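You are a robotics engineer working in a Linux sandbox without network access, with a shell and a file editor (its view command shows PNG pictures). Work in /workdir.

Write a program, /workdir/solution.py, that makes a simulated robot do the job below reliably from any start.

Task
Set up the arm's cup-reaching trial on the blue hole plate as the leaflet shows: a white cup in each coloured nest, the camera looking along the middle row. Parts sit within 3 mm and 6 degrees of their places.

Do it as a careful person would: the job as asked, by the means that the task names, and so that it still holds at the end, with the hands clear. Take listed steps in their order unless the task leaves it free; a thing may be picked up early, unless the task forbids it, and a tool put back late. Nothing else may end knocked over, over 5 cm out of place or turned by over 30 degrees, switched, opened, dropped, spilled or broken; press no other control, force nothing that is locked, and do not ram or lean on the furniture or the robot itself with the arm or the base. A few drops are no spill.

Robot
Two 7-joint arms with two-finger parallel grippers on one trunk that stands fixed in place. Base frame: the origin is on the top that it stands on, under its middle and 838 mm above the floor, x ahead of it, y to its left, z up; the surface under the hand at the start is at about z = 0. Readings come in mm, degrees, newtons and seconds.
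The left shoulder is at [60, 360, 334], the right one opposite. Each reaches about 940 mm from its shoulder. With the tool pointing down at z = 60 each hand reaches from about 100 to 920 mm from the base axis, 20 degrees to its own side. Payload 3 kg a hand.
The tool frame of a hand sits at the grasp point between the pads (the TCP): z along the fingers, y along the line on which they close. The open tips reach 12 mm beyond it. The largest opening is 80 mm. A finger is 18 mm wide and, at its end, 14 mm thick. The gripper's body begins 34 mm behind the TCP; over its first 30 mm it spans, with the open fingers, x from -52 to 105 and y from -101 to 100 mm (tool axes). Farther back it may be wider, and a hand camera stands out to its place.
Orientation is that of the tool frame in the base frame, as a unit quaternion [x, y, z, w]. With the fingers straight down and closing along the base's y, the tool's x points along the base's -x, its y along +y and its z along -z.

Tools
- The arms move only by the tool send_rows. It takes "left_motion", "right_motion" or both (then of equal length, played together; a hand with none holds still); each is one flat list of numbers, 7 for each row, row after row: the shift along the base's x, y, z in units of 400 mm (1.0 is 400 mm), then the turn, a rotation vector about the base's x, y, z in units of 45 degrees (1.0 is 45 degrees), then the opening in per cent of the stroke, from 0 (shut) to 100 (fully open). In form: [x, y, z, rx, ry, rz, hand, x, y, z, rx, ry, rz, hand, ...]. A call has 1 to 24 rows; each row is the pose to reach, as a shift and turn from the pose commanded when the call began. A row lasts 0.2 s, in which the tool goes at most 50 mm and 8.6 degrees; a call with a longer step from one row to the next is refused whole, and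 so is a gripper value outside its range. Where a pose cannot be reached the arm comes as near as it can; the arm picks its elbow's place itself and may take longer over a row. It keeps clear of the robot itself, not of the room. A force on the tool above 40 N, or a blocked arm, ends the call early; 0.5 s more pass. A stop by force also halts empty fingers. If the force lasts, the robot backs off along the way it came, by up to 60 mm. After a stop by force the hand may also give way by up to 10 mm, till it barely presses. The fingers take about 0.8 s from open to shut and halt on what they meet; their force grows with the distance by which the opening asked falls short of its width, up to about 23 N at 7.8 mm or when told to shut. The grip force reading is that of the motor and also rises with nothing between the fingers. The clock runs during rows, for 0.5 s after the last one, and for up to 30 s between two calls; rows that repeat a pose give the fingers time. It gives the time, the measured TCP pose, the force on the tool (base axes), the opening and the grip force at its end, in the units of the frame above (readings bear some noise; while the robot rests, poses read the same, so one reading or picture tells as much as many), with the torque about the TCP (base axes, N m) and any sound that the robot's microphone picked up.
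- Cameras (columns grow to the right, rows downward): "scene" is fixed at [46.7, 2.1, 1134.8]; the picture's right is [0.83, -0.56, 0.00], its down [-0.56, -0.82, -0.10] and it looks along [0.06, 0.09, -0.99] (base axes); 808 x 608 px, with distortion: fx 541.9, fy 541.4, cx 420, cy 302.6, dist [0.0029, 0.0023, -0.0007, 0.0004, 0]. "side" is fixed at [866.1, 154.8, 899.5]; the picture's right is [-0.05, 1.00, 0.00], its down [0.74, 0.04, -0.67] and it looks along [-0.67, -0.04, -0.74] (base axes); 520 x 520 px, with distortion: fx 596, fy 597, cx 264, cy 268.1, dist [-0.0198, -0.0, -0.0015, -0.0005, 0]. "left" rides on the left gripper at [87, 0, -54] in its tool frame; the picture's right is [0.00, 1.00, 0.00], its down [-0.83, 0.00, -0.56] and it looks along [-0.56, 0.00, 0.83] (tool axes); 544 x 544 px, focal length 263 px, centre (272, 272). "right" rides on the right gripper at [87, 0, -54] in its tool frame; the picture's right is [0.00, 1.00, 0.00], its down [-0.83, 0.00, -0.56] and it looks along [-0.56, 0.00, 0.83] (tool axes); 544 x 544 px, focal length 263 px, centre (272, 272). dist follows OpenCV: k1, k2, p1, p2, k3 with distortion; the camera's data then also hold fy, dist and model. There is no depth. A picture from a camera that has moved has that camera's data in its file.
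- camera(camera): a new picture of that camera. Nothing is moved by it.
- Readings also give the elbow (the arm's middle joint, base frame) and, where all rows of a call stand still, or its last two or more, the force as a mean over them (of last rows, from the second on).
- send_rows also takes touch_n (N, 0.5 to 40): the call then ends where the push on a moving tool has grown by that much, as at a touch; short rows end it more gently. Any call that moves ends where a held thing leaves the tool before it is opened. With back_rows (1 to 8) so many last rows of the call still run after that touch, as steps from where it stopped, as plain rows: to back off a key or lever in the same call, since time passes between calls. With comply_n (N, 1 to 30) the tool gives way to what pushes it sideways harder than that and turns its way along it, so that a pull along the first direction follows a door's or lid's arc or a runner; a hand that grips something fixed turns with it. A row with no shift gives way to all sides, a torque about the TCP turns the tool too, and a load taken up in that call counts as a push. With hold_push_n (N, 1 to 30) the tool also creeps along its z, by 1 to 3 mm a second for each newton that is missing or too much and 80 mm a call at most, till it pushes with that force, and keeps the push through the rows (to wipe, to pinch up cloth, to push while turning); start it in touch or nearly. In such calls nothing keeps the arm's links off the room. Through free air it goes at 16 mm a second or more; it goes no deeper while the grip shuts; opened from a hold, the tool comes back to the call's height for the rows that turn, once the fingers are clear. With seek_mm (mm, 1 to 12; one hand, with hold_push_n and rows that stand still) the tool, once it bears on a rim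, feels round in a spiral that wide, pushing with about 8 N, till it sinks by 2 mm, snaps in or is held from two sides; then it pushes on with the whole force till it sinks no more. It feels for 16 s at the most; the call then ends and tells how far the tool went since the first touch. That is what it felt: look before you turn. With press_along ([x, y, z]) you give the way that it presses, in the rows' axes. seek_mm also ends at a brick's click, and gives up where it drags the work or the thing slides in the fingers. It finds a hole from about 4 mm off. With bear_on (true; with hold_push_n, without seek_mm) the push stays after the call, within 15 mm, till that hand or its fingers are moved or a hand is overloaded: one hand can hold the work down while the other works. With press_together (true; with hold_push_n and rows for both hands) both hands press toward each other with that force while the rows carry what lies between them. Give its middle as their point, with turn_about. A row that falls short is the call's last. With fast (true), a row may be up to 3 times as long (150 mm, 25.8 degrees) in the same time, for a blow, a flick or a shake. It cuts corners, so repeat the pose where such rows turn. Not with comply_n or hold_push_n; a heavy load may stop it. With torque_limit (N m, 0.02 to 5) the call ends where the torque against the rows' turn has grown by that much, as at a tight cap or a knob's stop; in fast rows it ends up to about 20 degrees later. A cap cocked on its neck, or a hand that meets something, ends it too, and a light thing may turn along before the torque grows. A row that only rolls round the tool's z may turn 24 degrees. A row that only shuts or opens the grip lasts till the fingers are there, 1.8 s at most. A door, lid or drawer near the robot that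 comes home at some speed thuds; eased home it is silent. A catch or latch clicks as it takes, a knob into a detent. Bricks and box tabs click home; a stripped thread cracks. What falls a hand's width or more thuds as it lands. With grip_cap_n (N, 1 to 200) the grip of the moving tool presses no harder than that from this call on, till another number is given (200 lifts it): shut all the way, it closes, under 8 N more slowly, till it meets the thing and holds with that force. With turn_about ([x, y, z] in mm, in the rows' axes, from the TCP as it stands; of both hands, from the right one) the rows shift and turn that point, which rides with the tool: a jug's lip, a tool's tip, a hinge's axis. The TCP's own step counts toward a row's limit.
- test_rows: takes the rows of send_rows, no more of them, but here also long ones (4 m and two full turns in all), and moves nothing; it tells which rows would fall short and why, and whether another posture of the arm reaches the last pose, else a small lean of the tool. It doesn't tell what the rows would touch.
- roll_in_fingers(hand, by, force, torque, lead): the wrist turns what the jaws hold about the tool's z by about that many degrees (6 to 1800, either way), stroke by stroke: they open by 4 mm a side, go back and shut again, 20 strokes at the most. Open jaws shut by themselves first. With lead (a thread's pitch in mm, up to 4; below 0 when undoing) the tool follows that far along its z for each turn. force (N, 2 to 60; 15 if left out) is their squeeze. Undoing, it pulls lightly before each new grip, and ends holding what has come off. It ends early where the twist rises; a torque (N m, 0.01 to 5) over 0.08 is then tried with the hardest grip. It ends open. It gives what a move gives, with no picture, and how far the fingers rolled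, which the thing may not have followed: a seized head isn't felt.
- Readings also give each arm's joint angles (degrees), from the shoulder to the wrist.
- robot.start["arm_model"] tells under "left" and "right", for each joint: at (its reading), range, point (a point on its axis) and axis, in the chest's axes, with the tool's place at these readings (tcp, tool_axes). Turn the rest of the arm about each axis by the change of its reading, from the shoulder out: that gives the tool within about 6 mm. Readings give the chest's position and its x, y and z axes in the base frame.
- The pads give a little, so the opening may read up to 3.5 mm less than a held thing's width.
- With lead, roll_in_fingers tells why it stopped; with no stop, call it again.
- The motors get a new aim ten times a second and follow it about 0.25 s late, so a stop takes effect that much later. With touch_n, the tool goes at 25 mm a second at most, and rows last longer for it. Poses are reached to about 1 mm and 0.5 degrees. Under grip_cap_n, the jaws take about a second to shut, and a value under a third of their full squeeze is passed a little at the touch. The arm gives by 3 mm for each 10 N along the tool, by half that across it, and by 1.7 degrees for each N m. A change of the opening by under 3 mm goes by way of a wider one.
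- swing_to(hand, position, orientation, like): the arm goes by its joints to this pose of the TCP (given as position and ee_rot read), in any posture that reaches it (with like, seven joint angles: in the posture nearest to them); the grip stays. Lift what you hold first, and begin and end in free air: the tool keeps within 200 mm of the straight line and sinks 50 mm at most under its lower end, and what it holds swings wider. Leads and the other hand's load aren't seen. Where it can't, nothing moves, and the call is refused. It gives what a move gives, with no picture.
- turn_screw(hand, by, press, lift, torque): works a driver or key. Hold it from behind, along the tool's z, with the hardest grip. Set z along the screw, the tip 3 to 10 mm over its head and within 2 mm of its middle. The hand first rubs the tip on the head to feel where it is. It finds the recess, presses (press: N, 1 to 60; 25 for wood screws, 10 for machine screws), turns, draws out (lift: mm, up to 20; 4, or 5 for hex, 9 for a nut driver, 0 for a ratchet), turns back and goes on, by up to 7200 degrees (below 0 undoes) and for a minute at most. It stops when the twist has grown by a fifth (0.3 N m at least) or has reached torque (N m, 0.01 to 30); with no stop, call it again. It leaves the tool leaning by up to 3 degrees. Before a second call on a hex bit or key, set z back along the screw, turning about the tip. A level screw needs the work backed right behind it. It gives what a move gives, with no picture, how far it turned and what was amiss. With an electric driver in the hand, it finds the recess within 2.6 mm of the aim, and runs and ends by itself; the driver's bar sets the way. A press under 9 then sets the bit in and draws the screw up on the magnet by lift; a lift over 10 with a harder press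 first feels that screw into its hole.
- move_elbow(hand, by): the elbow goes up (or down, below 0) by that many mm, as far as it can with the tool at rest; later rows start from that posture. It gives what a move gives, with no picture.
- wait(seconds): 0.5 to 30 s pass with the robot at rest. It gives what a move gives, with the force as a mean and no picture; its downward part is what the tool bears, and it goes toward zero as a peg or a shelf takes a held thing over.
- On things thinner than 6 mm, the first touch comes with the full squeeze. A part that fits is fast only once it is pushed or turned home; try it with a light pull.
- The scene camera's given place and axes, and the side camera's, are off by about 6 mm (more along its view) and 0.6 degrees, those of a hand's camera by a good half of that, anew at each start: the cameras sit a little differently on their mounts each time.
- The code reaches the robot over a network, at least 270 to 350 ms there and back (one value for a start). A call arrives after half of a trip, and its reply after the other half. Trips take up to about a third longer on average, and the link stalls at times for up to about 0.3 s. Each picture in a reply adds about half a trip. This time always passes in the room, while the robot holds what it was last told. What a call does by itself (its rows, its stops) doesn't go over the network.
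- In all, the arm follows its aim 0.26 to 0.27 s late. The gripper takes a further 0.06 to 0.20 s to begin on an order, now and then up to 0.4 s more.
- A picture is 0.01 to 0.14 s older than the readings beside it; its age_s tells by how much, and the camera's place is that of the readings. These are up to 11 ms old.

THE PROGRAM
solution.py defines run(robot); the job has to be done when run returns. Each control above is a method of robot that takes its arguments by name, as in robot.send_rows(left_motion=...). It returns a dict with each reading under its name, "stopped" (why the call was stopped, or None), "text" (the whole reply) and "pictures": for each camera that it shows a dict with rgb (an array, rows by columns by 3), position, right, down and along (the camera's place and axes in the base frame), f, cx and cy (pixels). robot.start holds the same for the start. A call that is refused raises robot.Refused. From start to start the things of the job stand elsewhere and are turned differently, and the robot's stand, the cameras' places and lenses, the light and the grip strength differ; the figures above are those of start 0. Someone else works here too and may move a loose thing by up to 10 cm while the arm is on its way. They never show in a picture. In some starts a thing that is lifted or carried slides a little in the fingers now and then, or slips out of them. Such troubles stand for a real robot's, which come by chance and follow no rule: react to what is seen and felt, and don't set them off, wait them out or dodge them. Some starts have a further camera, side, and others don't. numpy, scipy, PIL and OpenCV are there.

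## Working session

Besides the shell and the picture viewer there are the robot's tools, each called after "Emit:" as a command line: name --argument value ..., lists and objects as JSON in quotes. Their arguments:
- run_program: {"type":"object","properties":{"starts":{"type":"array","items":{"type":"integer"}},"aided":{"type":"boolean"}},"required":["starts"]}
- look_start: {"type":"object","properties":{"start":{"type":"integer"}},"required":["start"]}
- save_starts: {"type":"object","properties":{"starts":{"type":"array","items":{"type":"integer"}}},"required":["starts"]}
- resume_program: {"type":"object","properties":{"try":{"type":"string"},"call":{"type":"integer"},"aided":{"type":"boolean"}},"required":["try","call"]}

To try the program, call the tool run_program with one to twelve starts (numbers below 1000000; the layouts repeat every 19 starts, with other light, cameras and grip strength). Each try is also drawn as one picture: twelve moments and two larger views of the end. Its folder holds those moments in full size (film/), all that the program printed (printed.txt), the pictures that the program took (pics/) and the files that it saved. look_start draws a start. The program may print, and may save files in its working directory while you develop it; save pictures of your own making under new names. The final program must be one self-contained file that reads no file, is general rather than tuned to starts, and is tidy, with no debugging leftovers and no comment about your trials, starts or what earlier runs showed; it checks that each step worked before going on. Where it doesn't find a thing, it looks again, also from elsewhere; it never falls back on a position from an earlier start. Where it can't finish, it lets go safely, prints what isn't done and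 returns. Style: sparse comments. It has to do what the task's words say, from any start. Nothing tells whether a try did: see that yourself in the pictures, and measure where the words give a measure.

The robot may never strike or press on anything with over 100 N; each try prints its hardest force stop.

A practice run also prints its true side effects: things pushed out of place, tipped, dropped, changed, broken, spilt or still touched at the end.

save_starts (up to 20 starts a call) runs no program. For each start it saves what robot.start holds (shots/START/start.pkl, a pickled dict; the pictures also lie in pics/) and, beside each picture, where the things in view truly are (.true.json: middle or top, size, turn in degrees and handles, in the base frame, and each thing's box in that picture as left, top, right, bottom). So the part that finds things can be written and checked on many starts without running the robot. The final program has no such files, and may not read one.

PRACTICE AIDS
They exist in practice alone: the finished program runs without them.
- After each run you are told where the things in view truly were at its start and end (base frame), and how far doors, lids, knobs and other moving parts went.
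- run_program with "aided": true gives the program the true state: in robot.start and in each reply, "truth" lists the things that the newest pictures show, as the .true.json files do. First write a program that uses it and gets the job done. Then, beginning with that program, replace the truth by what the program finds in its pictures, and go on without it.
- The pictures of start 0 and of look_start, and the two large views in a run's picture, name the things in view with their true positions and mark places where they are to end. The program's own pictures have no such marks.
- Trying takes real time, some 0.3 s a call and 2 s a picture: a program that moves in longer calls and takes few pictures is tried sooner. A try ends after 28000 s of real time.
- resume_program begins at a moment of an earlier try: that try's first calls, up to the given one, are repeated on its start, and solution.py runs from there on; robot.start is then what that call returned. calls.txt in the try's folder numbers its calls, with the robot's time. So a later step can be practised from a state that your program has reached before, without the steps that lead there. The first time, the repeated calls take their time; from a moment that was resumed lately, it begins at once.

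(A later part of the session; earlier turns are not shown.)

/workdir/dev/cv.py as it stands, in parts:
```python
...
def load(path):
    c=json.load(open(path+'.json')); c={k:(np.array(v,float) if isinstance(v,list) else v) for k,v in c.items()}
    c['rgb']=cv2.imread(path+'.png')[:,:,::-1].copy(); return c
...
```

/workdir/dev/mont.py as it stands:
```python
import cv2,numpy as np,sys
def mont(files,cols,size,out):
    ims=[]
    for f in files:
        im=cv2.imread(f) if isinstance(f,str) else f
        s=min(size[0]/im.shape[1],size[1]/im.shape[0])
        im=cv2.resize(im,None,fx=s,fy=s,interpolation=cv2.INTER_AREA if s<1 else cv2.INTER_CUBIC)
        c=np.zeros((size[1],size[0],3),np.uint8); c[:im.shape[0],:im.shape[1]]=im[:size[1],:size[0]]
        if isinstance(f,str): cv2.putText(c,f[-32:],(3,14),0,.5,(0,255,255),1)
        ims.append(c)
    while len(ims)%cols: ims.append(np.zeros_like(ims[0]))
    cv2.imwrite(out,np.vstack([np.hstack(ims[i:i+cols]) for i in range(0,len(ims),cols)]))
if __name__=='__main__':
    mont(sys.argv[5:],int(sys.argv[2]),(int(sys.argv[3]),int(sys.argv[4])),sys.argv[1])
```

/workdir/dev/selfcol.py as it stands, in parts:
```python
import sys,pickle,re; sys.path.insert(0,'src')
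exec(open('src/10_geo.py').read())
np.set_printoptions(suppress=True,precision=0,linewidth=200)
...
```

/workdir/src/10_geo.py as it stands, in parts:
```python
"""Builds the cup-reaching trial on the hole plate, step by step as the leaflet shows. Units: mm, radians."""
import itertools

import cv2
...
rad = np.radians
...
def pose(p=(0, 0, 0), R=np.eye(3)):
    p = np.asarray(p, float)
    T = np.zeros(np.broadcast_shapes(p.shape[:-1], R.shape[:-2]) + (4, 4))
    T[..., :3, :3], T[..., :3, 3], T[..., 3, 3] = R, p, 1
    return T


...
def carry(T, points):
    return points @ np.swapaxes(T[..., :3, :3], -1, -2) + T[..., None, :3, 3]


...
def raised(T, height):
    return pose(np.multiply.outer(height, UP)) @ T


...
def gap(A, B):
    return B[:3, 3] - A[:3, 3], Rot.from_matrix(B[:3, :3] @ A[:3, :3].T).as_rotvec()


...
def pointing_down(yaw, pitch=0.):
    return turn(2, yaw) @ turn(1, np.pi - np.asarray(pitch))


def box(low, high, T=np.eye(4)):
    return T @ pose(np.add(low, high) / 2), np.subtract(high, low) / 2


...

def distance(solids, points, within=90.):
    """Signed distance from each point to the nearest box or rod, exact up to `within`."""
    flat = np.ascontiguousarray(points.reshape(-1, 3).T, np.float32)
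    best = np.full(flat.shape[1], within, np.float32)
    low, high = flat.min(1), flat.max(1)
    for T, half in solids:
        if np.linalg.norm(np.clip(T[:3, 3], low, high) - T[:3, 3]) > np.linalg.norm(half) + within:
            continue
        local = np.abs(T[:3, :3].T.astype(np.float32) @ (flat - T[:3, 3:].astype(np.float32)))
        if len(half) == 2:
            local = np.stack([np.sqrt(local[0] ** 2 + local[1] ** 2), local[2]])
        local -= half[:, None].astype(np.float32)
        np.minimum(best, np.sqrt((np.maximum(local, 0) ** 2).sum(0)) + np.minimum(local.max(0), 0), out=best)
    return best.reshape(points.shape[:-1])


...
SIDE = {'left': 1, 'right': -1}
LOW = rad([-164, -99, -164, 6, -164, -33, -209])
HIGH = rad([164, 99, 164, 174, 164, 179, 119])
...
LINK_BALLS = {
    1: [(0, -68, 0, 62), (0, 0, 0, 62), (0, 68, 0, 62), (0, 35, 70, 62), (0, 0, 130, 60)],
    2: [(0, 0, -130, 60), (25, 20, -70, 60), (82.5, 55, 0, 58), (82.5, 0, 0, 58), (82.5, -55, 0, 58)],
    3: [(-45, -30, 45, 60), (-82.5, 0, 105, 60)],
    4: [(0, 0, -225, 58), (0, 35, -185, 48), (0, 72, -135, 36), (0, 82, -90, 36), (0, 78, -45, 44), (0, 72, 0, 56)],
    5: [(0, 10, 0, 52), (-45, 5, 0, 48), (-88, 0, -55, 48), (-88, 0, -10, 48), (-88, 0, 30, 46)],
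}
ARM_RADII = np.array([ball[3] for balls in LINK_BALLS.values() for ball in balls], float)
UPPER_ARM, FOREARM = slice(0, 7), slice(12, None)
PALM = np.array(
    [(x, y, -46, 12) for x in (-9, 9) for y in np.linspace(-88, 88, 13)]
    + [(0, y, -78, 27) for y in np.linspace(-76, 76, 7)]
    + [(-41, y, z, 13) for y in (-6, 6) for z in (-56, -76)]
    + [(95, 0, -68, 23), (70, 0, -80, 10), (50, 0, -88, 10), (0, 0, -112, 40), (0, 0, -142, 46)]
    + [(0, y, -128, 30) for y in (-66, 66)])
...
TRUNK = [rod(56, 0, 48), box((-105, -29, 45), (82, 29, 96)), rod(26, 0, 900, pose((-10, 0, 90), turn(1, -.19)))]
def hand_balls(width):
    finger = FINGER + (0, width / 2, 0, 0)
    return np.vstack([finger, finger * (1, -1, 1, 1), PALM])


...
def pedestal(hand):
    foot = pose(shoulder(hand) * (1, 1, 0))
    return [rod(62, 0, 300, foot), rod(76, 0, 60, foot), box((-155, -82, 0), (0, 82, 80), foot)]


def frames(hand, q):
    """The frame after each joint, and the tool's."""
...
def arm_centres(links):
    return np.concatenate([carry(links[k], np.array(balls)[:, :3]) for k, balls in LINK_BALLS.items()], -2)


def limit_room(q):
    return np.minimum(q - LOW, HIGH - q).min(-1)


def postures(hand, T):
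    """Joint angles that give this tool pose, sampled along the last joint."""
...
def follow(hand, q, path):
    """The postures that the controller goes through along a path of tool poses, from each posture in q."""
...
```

```bash
cd /workdir; python - <<'E'
import re
s=open('src/10_geo.py').read()
s=s.replace("import itertools\n","import heapq\nimport itertools\n")
s=s.replace('''def distance(solids, points, within=90.):
    """Signed distance from each point to the nearest box or rod, exact up to `within`."""''','''def ball(radius, centre):
    return pose(centre), np.array([radius])


def distance(solids, points, within=90.):
    """Signed distance from each point to the nearest box, rod or ball, exact up to `within`."""''')
s=s.replace('''        if len(half) == 2:
            local = np.stack([np.sqrt(local[0] ** 2 + local[1] ** 2), local[2]])
''','''        if len(half) < 3:
            round_axes = 4 - len(half)
            local = np.vstack([np.sqrt((local[:round_axes] ** 2).sum(0)), local[round_axes:]])
''')
s=s.replace("UPPER_ARM, FOREARM = slice(0, 7), slice(12, None)","UPPER_ARM, FREE_ARM, FOREARM, WRIST = slice(0, 7), slice(5, None), slice(12, None), slice(16, None)")
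s=s.replace("ARM_RADII = np.array([ball[3] for balls in LINK_BALLS.values() for ball in balls], float)","ARM_RADII = np.concatenate([np.array(balls, float)[:, 3] for balls in LINK_BALLS.values()])")
open('src/10_geo.py','w').write(s)
E
cat > src/20_arm.py <<'E'


# ---------------------------------------------------------------- moving an arm

TRANSIT_MARGIN = 18.
NO_LOAD = np.zeros((0, 4))


class Trouble(Exception):
    """A move did not go as planned; the caller looks again and tries anew."""


def nearest(centres, radii, others, other_radii):
    apart = np.linalg.norm(centres[..., :, None, :] - others[..., None, :, :], axis=-1)
    return (apart - radii[:, None] - other_radii).min((-1, -2))


def ball_room(solids, tools, balls):
    return (distance(solids, carry(tools, balls[:, :3])) - balls[:, 3]).min(-1)


def arm_room(hand, q, solids):
    """Above zero where the arm keeps its margins to the room, to the robot's body and to its joints' ends."""
    links = frames(hand, q)
    centres, palm = arm_centres(links), carry(links[7], PALM[:, :3])
    return np.min([
        (distance(solids, centres[..., FREE_ARM, :]) - ARM_RADII[FREE_ARM]).min(-1) - 10,
        (distance(pedestal(hand), centres[..., FOREARM, :], 120) - ARM_RADII[FOREARM]).min(-1) - 35,
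        ball_room(pedestal(hand), links[7], PALM) - 45,
        ball_room(TRUNK, links[7], PALM) - 10,
        nearest(palm, PALM[:, 3], centres[..., UPPER_ARM, :], ARM_RADII[UPPER_ARM]) - 50,
        nearest(centres[..., WRIST, :], ARM_RADII[WRIST], centres[..., UPPER_ARM, :], ARM_RADII[UPPER_ARM]) - 22,
        10 * (np.degrees(limit_room(q)) - 2)], 0)


def awkwardness(q):
    cramped = np.clip(1 - np.minimum(q - LOW, HIGH - q) / rad([25, 15, 25, 8, 25, 15, 25]), 0, None)
    return 6 * (cramped ** 2).sum(-1) + .4 * (q[..., [2, 4]] ** 2).sum(-1)


def swing_time(a, b):
    return np.abs(a - b).max(-1) / rad(45) + .2 * np.abs(a - b).sum(-1)


def joint_line(a, b):
    return np.linspace(a, b, 6 + int(np.abs(a - b).sum() / rad(4)))


class Arm:
    def __init__(self, robot, hand):
        self.robot, self.hand = robot, hand
        self.read(robot.start)
        self.aim, self.opening = self.tool, self.width
        self.load = NO_LOAD
        self.rng = np.random.default_rng(0)

    def read(self, reply):
        hand = self.hand
        self.tool = pose(reply[hand + '_position'], Rot.from_quat(reply[hand + '_ee_rot']).as_matrix())
        self.q, self.width = rad(reply[hand + '_joint angles']), reply[hand + '_width']
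        return reply.get('stopped')

    def call(self, control, aim, **arguments):
        try:
            stopped = self.read(control(**arguments))
        except self.robot.Refused as refusal:
            raise Trouble(f'the {self.hand} arm refused a move: {refusal}')
        arrived = not stopped and np.linalg.norm(gap(self.tool, aim)[0]) < 7
        self.aim = aim if arrived else self.tool
        return arrived

    def solids(self):
        links = frames(self.hand, self.q)
        return ([ball(r, c) for r, c in zip(ARM_RADII, arm_centres(links))]
                + [box((-52, -101, -160), (30, 101, -34), links[7]), box((30, -20, -100), (115, 20, -45), links[7]),
                   box((-10, -65, -34), (10, 65, 12), links[7])])

    def send(self, T, shares, **options):
        shift, twist = gap(self.aim, T)
        rows = np.c_[np.outer(shares, shift / 400), np.outer(shares, twist / rad(45)),
                     np.full(len(shares), np.clip(self.opening / .8, 0, 100))]
        return self.call(self.robot.send_rows, T, **{self.hand + '_motion': rows.ravel().tolist()}, **options)

    def slide(self, T, step=22., **options):
        """Moves the tool straight to T and tells whether it got there."""
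        shift, twist = gap(self.aim, T)
        count = int(np.clip(np.ceil(max(np.linalg.norm(shift) / step, np.linalg.norm(twist) / rad(5))), 1, 24))
        share = np.arange(1, count + 1) / count
        return self.send(T, share if 'touch_n' in options else share ** 2 * (3 - 2 * share), **options)

    def stay(self, rows, **options):
        return self.send(self.aim, np.ones(rows), **options)

    def set_fingers(self, opening, **options):
        self.opening = opening
        self.stay(1, **options)

    def swing(self, goal):
        """Goes along the joint line, in pieces that keep near the straight way."""
        start = self.q
        line = joint_line(start, goal)
        tools = frames(self.hand, line)[7]
        way = tools[:, :3, 3]
        astray = np.linalg.norm(way - np.linspace(way[0], way[-1], len(way)), axis=1).max()
        if astray > 150 or way[:, 2].min() < min(way[0, 2], way[-1, 2]) - 30:
            self.swing((start + goal) / 2)
            return self.swing(goal)
        T = tools[-1]
        if not self.call(self.robot.swing_to, T, hand=self.hand, position=T[:3, 3].tolist(),
                         orientation=Rot.from_matrix(T[:3, :3]).as_quat().tolist(), like=np.degrees(goal).tolist()):
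            raise Trouble(f'the {self.hand} arm was stopped on its way')
        if np.abs(self.q - goal).max() > rad(25):
            raise Trouble(f'the {self.hand} arm took another posture')

    def via_postures(self, goal):
        ends = [self.q, goal]
        vias = [follow(self.hand, q[None], raised(frames(self.hand, q)[7], np.arange(25., 301, 25)))[0, [0, 1, 3, 6, 11]]
                for q in ends]
        mixes = self.rng.uniform(-.1, 1.1, (70, 1)) + self.rng.normal(0, .2, (70, 7))
        high = [np.vstack([q, via])[limit_room(np.vstack([q, via])) > 0][-1] for q, via in zip(ends, vias)]
        spread = high[0] + mixes * (high[1] - high[0]) + self.rng.normal(0, .2, (70, 7))
        return np.vstack(vias + [(vias[0] + vias[1]) / 2, spread])

    def route(self, goal, solids):
        """The quickest chain of clear joint lines to the goal posture, or None."""
        balls = np.vstack([hand_balls(max(self.width, self.opening)), self.load])
        vias = self.via_postures(goal)
        nodes = np.vstack([self.q, goal, vias[arm_room(self.hand, vias, solids) > 0]])
        tools = frames(self.hand, nodes)[7]
        rooms, bends = ball_room(solids, tools, balls), np.minimum(arm_room(self.hand, nodes, solids), 0)

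        def clear(i, j):
            line = joint_line(nodes[i], nodes[j])
            way = frames(self.hand, line)[7]
            need = [rooms[k] - 1 + .1 * np.linalg.norm(way[:, :3, 3] - tools[k, :3, 3], axis=1) for k in (0, 1)]
            return ((ball_room(solids, way, balls) > np.minimum(np.minimum(*need), TRANSIT_MARGIN)).all()
                    and arm_room(self.hand, line, solids).min() > min(bends[i], bends[j]) - 3)

        reached, queue = {}, [(0., 0., 0, 0)]
        while queue and 1 not in reached:
            _, cost, i, parent = heapq.heappop(queue)
            if i in reached or (i and not clear(parent, i)):
                continue
            reached[i] = reached.get(parent, []) + [nodes[i]]
            for j in range(1, len(nodes)):
                if j not in reached and (j == 1 or rooms[j] > min(rooms[:2].min(), TRANSIT_MARGIN)):
                    total = cost + 1.5 + swing_time(nodes[i], nodes[j]) + np.linalg.norm(gap(tools[i], tools[j])[0]) / 200
                    heapq.heappush(queue, (total + swing_time(nodes[j], goal), total, j, i))
        return reached[1][1:] if 1 in reached else None

    def travel(self, goal, solids):
        for _ in range(3):
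            chain = self.route(goal, solids)
            if chain:
                for q in chain:
                    self.swing(q)
                return
        raise Trouble(f'no clear way for the {self.hand} arm')

    def best_posture(self, T, solids):
        Q = postures(self.hand, T)
        Q = Q[arm_room(self.hand, Q, solids) > 0] if len(Q) else Q
        return Q[np.argmin(awkwardness(Q) + swing_time(Q, self.q))] if len(Q) else None
E
cat > dev/ex.py <<'E'

SURVEY = {'right': [(400, -270, 100), (230, -200, 20), (200, -130, 165), (400, -100, 180)],
          'left': [(400, 330, -100), (270, 270, -10), (210, 170, -170), (410, 200, -175)]}
def run(robot):
    import time, pickle
    arms = {h: Arm(robot, h) for h in SIDE}
    slab = [box((-400, -900, -100), (1100, 900, 268)), box((690, -900, 0), (1100, 900, 2000))]+TRUNK
    for a in arms.values():
        if a.tool[2, 3] < 330: a.slide(raised(a.tool, 330 - a.tool[2, 3]))
    def park(a):
        q = a.best_posture(pose((450, 470*SIDE[a.hand], 400), pointing_down(0)), slab)
        a.travel(q, slab+arms['left' if a.hand == 'right' else 'right'].solids())
    log = []
    for a in arms.values():
        if a.tool[0, 3] > 520: a.slide(pose((500, a.tool[1, 3], 350), a.tool[:3, :3]))
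    park(arms['left'])
    for h, o in (('right', 'left'), ('left', 'right')):
        a = arms[h]
        for x, y, yaw in SURVEY[h]:
            S = slab+arms[o].solids()
            t = time.process_time()
            q = a.best_posture(pose((x, y, 302), pointing_down(rad(yaw))), S)
            a.travel(q, S)
            robot.camera(camera=h)
            log.append((h, a.q, a.tool, a.width, arms[o].q, q))
        park(a)
    robot.camera(camera='scene')
    pickle.dump(log, open('log.pkl', 'wb'))
E
cat > dev/mock.py <<'E'
"""kinematic stand-in for the robot"""
import numpy as np, pickle
from scipy.spatial.transform import Rotation as Rot
class Mock:
    class Refused(Exception): pass
    def __init__(s, G, i, verbose=False):
        s.G=G; s.start=pickle.load(open(f'/workdir/shots/{i}/start.pkl','rb')); s.t=0; s.v=verbose; s.n=0
        s.q={h:np.radians(s.start[h+'_joint angles']) for h in ('left','right')}; s.w={h:80. for h in s.q}; s.held={h:0 for h in s.q}
    def reply(s,**k):
        r=dict(stopped=None,time=s.t,pictures={},text=''); s.n+=1
        for h,q in s.q.items():
            T=s.G['frames'](h,q)[7]; r[h+'_position']=T[:3,3].tolist(); r[h+'_ee_rot']=Rot.from_matrix(T[:3,:3]).as_quat().tolist(); r[h+'_joint angles']=np.degrees(q).tolist(); r[h+'_width']=max(s.w[h],s.held[h])
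        r.update(k); return r
    def swing_to(s,hand,position,orientation,like):
        q=np.radians(like); s.t+=1.2+np.abs(q-s.q[hand]).max()/np.radians(40); s.q[hand]=q
        if s.v: print('  swing',hand,np.round(position),np.round(like))
        return s.reply()
    def send_rows(s,left_motion=None,right_motion=None,**k):
        h='left' if left_motion else 'right'; rows=np.array(left_motion or right_motion).reshape(-1,7); assert len(rows)<=24
        d=np.diff(np.vstack([np.zeros(7),rows]),axis=0)
        assert np.linalg.norm(d[:,:3],axis=1).max()*400<=50 and np.linalg.norm(d[:,3:6],axis=1).max()*45<=8.6
        T=s.G['frames'](h,s.q[h])[7]; path=s.G['pose'](T[:3,3]+rows[:,:3]*400,Rot.from_rotvec(rows[:,3:6]*np.pi/4).as_matrix()@T[:3,:3])
        Q=s.G['follow'](h,s.q[h][None],np.concatenate([path,path[-1:]]))[0]
        if s.G['limit_room'](Q).min()<0: print('   MOCK: rows out of reach',h,np.degrees(Q[-1]).round())
        else: s.q[h]=Q[-1]
        s.w[h]=rows[-1,6]*.8
        s.t+=.9+max(.2*len(rows),np.linalg.norm(rows[-1,:3])*400/25 if 'touch_n' in k else 0)
        return s.reply()
    def camera(s,camera): s.t+=.5; return dict(pictures={})
E
cat src/10_geo.py src/20_arm.py dev/ex.py > solution.py
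cat > dev/t1.py <<'E'
import sys,time,os; sys.path.insert(0,'/workdir/dev')
from mock import *
G={}; exec(open('/workdir/solution.py').read(),G); os.chdir('/tmp')
for i in range(19):
    m=Mock(G,i,i==0); t=time.time()
    try: G['run'](m)
    except Exception as e: print('ERR',repr(e))
    print(i,round(m.t),m.n,round(time.time()-t,1))
E
python dev/t1.py
```

```text
ERR TypeError("'NoneType' object is not subscriptable")
0 4 2 0.1
ERR TypeError("'NoneType' object is not subscriptable")
1 3 2 0.1
ERR TypeError("'NoneType' object is not subscriptable")
2 7 4 0.1
ERR TypeError("'NoneType' object is not subscriptable")
3 7 4 0.0
ERR TypeError("'NoneType' object is not subscriptable")
4 5 4 0.0
ERR TypeError("'NoneType' object is not subscriptable")
5 6 4 0.0
ERR TypeError("'NoneType' object is not subscriptable")
6 4 3 0.0
ERR TypeError("'NoneType' object is not subscriptable")
7 6 4 0.0
ERR TypeError("'NoneType' object is not subscriptable")
8 6 4 0.0
ERR TypeError("'NoneType' object is not subscriptable")
9 4 2 0.0
ERR TypeError("'NoneType' object is not subscriptable")
10 4 3 0.0
ERR TypeError("'NoneType' object is not subscriptable")
11 4 3 0.0
ERR TypeError("'NoneType' object is not subscriptable")
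12 4 3 0.0
ERR TypeError("'NoneType' object is not subscriptable")
13 4 3 0.0
ERR TypeError("'NoneType' object is not subscriptable")
14 3 2 0.0
ERR TypeError("'NoneType' object is not subscriptable")
15 5 3 0.0
ERR TypeError("'NoneType' object is not subscriptable")
16 5 4 0.0
ERR TypeError("'NoneType' object is not subscriptable")
17 3 2 0.0
ERR TypeError("'NoneType' object is not subscriptable")
18 3 2 0.0
```

```bash
cd /workdir; sed -i 's/def distance(solids, points, within=90.)/def distance(solids, points, within=100.)/' src/10_geo.py; sed -i 's/FOREARM, :\], 120)/FOREARM, :])/' src/20_arm.py; cat src/10_geo.py src/20_arm.py dev/ex.py > solution.py; python dev/t1.py
```

```text
  swing left [450. 470. 400.] [ -4. -28. -10. 136.  -5.  71. -11.]
  swing right [ 400. -270.  302.] [ 27. -34. -12. 155.  -8.  58. -79.]
  swing right [ 230. -200.  302.] [ 29. -65.  14. 171.  13.  73.  11.]
  swing right [ 200. -130.  302.] [ 91. -61. -31. 166. -28.  73. -81.]
  swing right [ 400. -100.  302.] [  92.  -30.  -52.  142.  -27.   61. -121.]
  swing right [ 450. -470.  400.] [-10. -28.  -5. 136.  -2.  71. -14.]
  swing left [400. 330. 302.] [ 21. -37. -15. 157. -10.  59. -86.]
  swing left [270. 270. 302.] [ 51. -70. -26. 171. -25.  79.  36.]
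  swing left [270. 270. 352.] [ 53. -70. -22. 164. -21.  86.  36.]
  swing left [210. 170. 302.] [ 85. -69. -31. 169. -29.  79. -91.]
  swing left [410. 200. 302.] [  84.  -46.  -54.  148.  -39.   69. -119.]
  swing left [450. 470. 400.] [-17. -28.   1. 136.   1.  71. -16.]
0 46 14 2.1
1 47 15 2.8
2 49 16 2.0
3 52 17 2.9
4 47 16 2.5
5 48 16 2.2
6 49 16 2.6
7 48 16 1.9
8 48 16 2.1
9 46 14 2.1
10 49 16 2.5
11 49 16 2.8
12 46 15 2.4
13 46 15 2.4
14 48 15 3.1
15 46 15 2.2
16 50 17 2.9
17 48 15 2.8
18 47 15 2.5
```

Emit:
run_program --starts '[0,1,2]' --aided true

```text
start 0: the program ran to its end; ended at 46 s after 23 calls; force stops 0; side effects: none; picture: runs/008_start0/film.png
truly, at the start (base frame, mm): short post middle [416.0, 66.0, 22.0], turned -50.0 degrees; red cup nest middle [298.0, 400.0, 15.0], turned 6.0 degrees; white trial cup middle [138.0, 195.0, 25.0], turned 92.0 degrees; medium post middle [176.0, -25.0, 13.0], turned -91.0 degrees; yellow cup nest middle [406.0, -42.0, 14.0], turned -82.0 degrees; white trial cup middle [452.0, 385.0, 25.0], turned 59.0 degrees; tall post middle [21.0, -126.0, 47.0], turned 143.0 degrees; green cup nest middle [100.0, 11.0, 15.0], turned 111.0 degrees; white trial cup middle [437.0, 149.0, 25.0], turned -3.0 degrees; camera mast middle [415.0, -165.0, 69.0], turned -90.0 degrees; white trial camera middle [337.0, 221.0, 39.0], turned -121.0 degrees; leaflet middle [613.0, 21.0, 133.0], turned -83.0 degrees
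truly, at the end (base frame, mm): short post middle [416.0, 66.0, 22.0], turned -50.0 degrees; red cup nest middle [298.0, 400.0, 15.0], turned 6.0 degrees; white trial cup middle [138.0, 195.0, 25.0], turned 92.0 degrees; medium post middle [176.0, -25.0, 13.0], turned -91.0 degrees; yellow cup nest middle [406.0, -42.0, 14.0], turned -82.0 degrees; white trial cup middle [452.0, 385.0, 25.0], turned 59.0 degrees; tall post middle [21.0, -126.0, 47.0], turned 143.0 degrees; green cup nest middle [100.0, 11.0, 15.0], turned 111.0 degrees; white trial cup middle [437.0, 149.0, 25.0], turned -3.0 degrees; camera mast middle [415.0, -165.0, 69.0], turned -90.0 degrees; white trial camera middle [337.0, 221.0, 39.0], turned -121.0 degrees

start 1: the program ran to its end; ended at 48 s after 24 calls; force stops 0; side effects: none; picture: runs/008_start1/film.png
truly, at the start (base frame, mm): short post middle [401.0, -158.0, 22.0], turned 83.0 degrees; red cup nest middle [140.0, 75.0, 15.0], turned -58.0 degrees; white trial cup middle [280.0, 196.0, 25.0], turned -151.0 degrees; medium post middle [262.0, -280.0, 35.0], turned 173.0 degrees; yellow cup nest middle [265.0, 367.0, 15.0], turned -54.0 degrees; white trial cup middle [392.0, 320.0, 25.0], turned -119.0 degrees; tall post middle [507.0, -301.0, 47.0], turned 118.0 degrees; green cup nest middle [105.0, -54.0, 15.0], turned -116.0 degrees; white trial cup middle [478.0, 322.0, 25.0], turned 95.0 degrees; camera mast middle [415.0, -215.0, 69.0], turned -90.0 degrees; white trial camera middle [172.0, 169.0, 39.0], turned -168.0 degrees; leaflet middle [600.0, -18.0, 133.0], turned -85.0 degrees; cell camera head middle [877.0, 431.0, 123.0], turned to 0.0 degrees (shut -90.0, open 90.0); camera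 lead middle [802.0, 521.0, 19.0]; cell camera lens middle [898.0, 406.0, 132.0], turned to -0.1 degrees (shut -15.0, open 60.0)
truly, at the end (base frame, mm): short post middle [401.0, -158.0, 22.0], turned 83.0 degrees; red cup nest middle [140.0, 75.0, 15.0], turned -58.0 degrees; white trial cup middle [280.0, 196.0, 25.0], turned -151.0 degrees; medium post middle [262.0, -280.0, 35.0], turned 173.0 degrees; yellow cup nest middle [265.0, 367.0, 15.0], turned -54.0 degrees; white trial cup middle [392.0, 320.0, 25.0], turned -119.0 degrees; tall post middle [507.0, -301.0, 47.0], turned 118.0 degrees; green cup nest middle [105.0, -54.0, 15.0], turned -116.0 degrees; white trial cup middle [478.0, 322.0, 25.0], turned 95.0 degrees; camera mast middle [415.0, -215.0, 69.0], turned -90.0 degrees; white trial camera middle [172.0, 169.0, 39.0], turned -168.0 degrees
truly, parts that move: cell camera head turns from -90 (shut) to 90 (open) degrees: 0 at the start, 0 to 0 on the way, 0 at the end; cell camera lens turns from -15 (shut) to 60 (open) degrees: -0.1 at the start, -0.1 to -0.1 on the way, -0.1 at the end

start 2: the program ran to its end; ended at 49 s after 25 calls; force stops 0; side effects: none; picture: runs/008_start2/film.png
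truly, at the start (base frame, mm): short post middle [76.0, -132.0, 22.0], turned 164.0 degrees; red cup nest middle [169.0, 100.0, 15.0], turned -14.0 degrees; white trial cup middle [73.0, 205.0, 25.0], turned 48.0 degrees; medium post middle [192.0, -81.0, 35.0], turned -43.0 degrees; yellow cup nest middle [422.0, 41.0, 14.0], turned -150.0 degrees; white trial cup middle [310.0, 371.0, 25.0], turned 6.0 degrees; tall post middle [123.0, -60.0, 47.0], turned -69.0 degrees; green cup nest middle [508.0, 291.0, 15.0], turned 119.0 degrees; white trial cup middle [292.0, 272.0, 25.0], turned 157.0 degrees; camera mast middle [415.0, -215.0, 69.0], turned -90.0 degrees; white trial camera middle [429.0, 172.0, 39.0], turned -70.0 degrees; leaflet middle [609.0, -5.0, 133.0], turned -82.0 degrees; cell camera head middle [877.0, 431.0, 123.0], turned to 0.0 degrees (shut -90.0, open 90.0); cell camera lens middle [898.0, 406.0, 132.0], turned to -0.1 degrees (shut -15.0, open 60.0); camera lead middle [802.0, 521.0, 19.0]; cell camera middle [876.0, 452.0, 87.0], turned -90.0 degrees
truly, at the end (base frame, mm): short post middle [76.0, -132.0, 22.0], turned 164.0 degrees; red cup nest middle [169.0, 100.0, 15.0], turned -14.0 degrees; white trial cup middle [73.0, 205.0, 25.0], turned 48.0 degrees; medium post middle [192.0, -81.0, 35.0], turned -43.0 degrees; yellow cup nest middle [422.0, 41.0, 14.0], turned -150.0 degrees; white trial cup middle [310.0, 371.0, 25.0], turned 6.0 degrees; tall post middle [123.0, -60.0, 47.0], turned -69.0 degrees; green cup nest middle [508.0, 291.0, 15.0], turned 119.0 degrees; white trial cup middle [292.0, 272.0, 25.0], turned 157.0 degrees; camera mast middle [415.0, -215.0, 69.0], turned -90.0 degrees; white trial camera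 middle [429.0, 172.0, 39.0], turned -70.0 degrees
truly, parts that move: cell camera head turns from -90 (shut) to 90 (open) degrees: 0 at the start, 0 to 0 on the way, 0 at the end; cell camera lens turns from -15 (shut) to 60 (open) degrees: -0.1 at the start, -0.1 to -0.1 on the way, -0.1 at the end
```

```bash
ls /workdir/runs /workdir/runs/008*/pics
```

```text
/workdir/runs:
002_start10
003_start0
004_start0
005_start0
006_start0
007_start0
008_start0
008_start1
008_start2

/workdir/runs/008_start0/pics:
000_left.json
000_left.png
000_right.json
000_right.png
000_scene.json
000_scene.png
000_side.json
000_side.png
006_right.json
006_right.png
009_right.json
009_right.png
011_right.json
011_right.png
014_right.json
014_right.png
018_left.json
018_left.png
020_left.json
020_left.png
024_left.json
024_left.png
027_left.json
027_left.png
029_scene.json
029_scene.png

/workdir/runs/008_start1/pics:
000_left.json
000_left.png
000_right.json
000_right.png
000_scene.json
000_scene.png
000_side.json
000_side.png
006_right.json
006_right.png
008_right.json
008_right.png
013_right.json
013_right.png
015_right.json
015_right.png
019_left.json
019_left.png
022_left.json
022_left.png
026_left.json
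026_left.png
028_left.json
028_left.png
031_scene.json
031_scene.png

/workdir/runs/008_start2/pics:
000_left.json
000_left.png
000_right.json
000_right.png
000_scene.json
000_scene.png
000_side.json
000_side.png
009_right.json
009_right.png
011_right.json
011_right.png
014_right.json
014_right.png
016_right.json
016_right.png
020_left.json
020_left.png
023_left.json
023_left.png
027_left.json
027_left.png
029_left.json
029_left.png
032_scene.json
032_scene.png
```

```bash
cd /workdir; python dev/mont.py dev/m1.png 4 480 480 $(ls runs/008_start0/pics/0[0-9][0-9]_{right,left}.png | grep -v 000_ | sort); python - <<'E'
import pickle,numpy as np
np.set_printoptions(suppress=True,precision=1)
for l in pickle.load(open('/workdir/runs/008_start0/log.pkl','rb')): print(l[0],np.degrees(l[1]-l[5]),l[2][:3,3])
E
cat runs/008_start0/calls.txt | cut -c1-150 | head -30
```

```text
right [-0.2 -0.1  0.2  0.1  0.2 -0.1 -0.1] [ 399.8 -269.7  302.1]
right [-0.2 -0.1  0.2  0.1  0.2  0.1 -0.2] [ 230.1 -200.1  301.7]
right [-2.   0.9  1.7  0.3  1.6 -1.  -1.5] [ 199.8 -130.   301.5]
right [-1.8  1.1  1.6  0.1  1.6 -0.5 -1.1] [ 400.1 -100.   302.3]
left [ 0.5  0.1 -0.5 -0.  -0.2 -0.   0.2] [400.1 329.7 301.7]
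left [ 2.4 -1.2 -1.9 -0.2 -2.2  1.   2.1] [270.3 270.4 302. ]
left [-1.7  0.8  1.5  0.2  1.3 -0.8 -1.2] [209.7 170.  301.8]
left [ 0.5 -0.1 -0.4 -0.3  0.1  0.5  0.1] [410.1 199.8 301.8]
1 1.4 s send_rows
2 3.6 s send_rows
3 5.3 s swing_to
4 9.2 s swing_to
5 9.6 s camera
6 13.2 s swing_to
7 13.6 s camera
8 17.2 s swing_to
9 17.5 s camera
10 19.9 s swing_to
11 20.2 s camera
12 24.4 s swing_to
13 27.3 s swing_to
14 27.6 s camera
15 32.0 s swing_to
16 32.3 s camera
17 34.2 s swing_to
18 38.3 s swing_to
19 38.6 s camera
20 40.6 s swing_to
21 41.0 s camera
22 45.3 s swing_to
23 45.6 s camera
```

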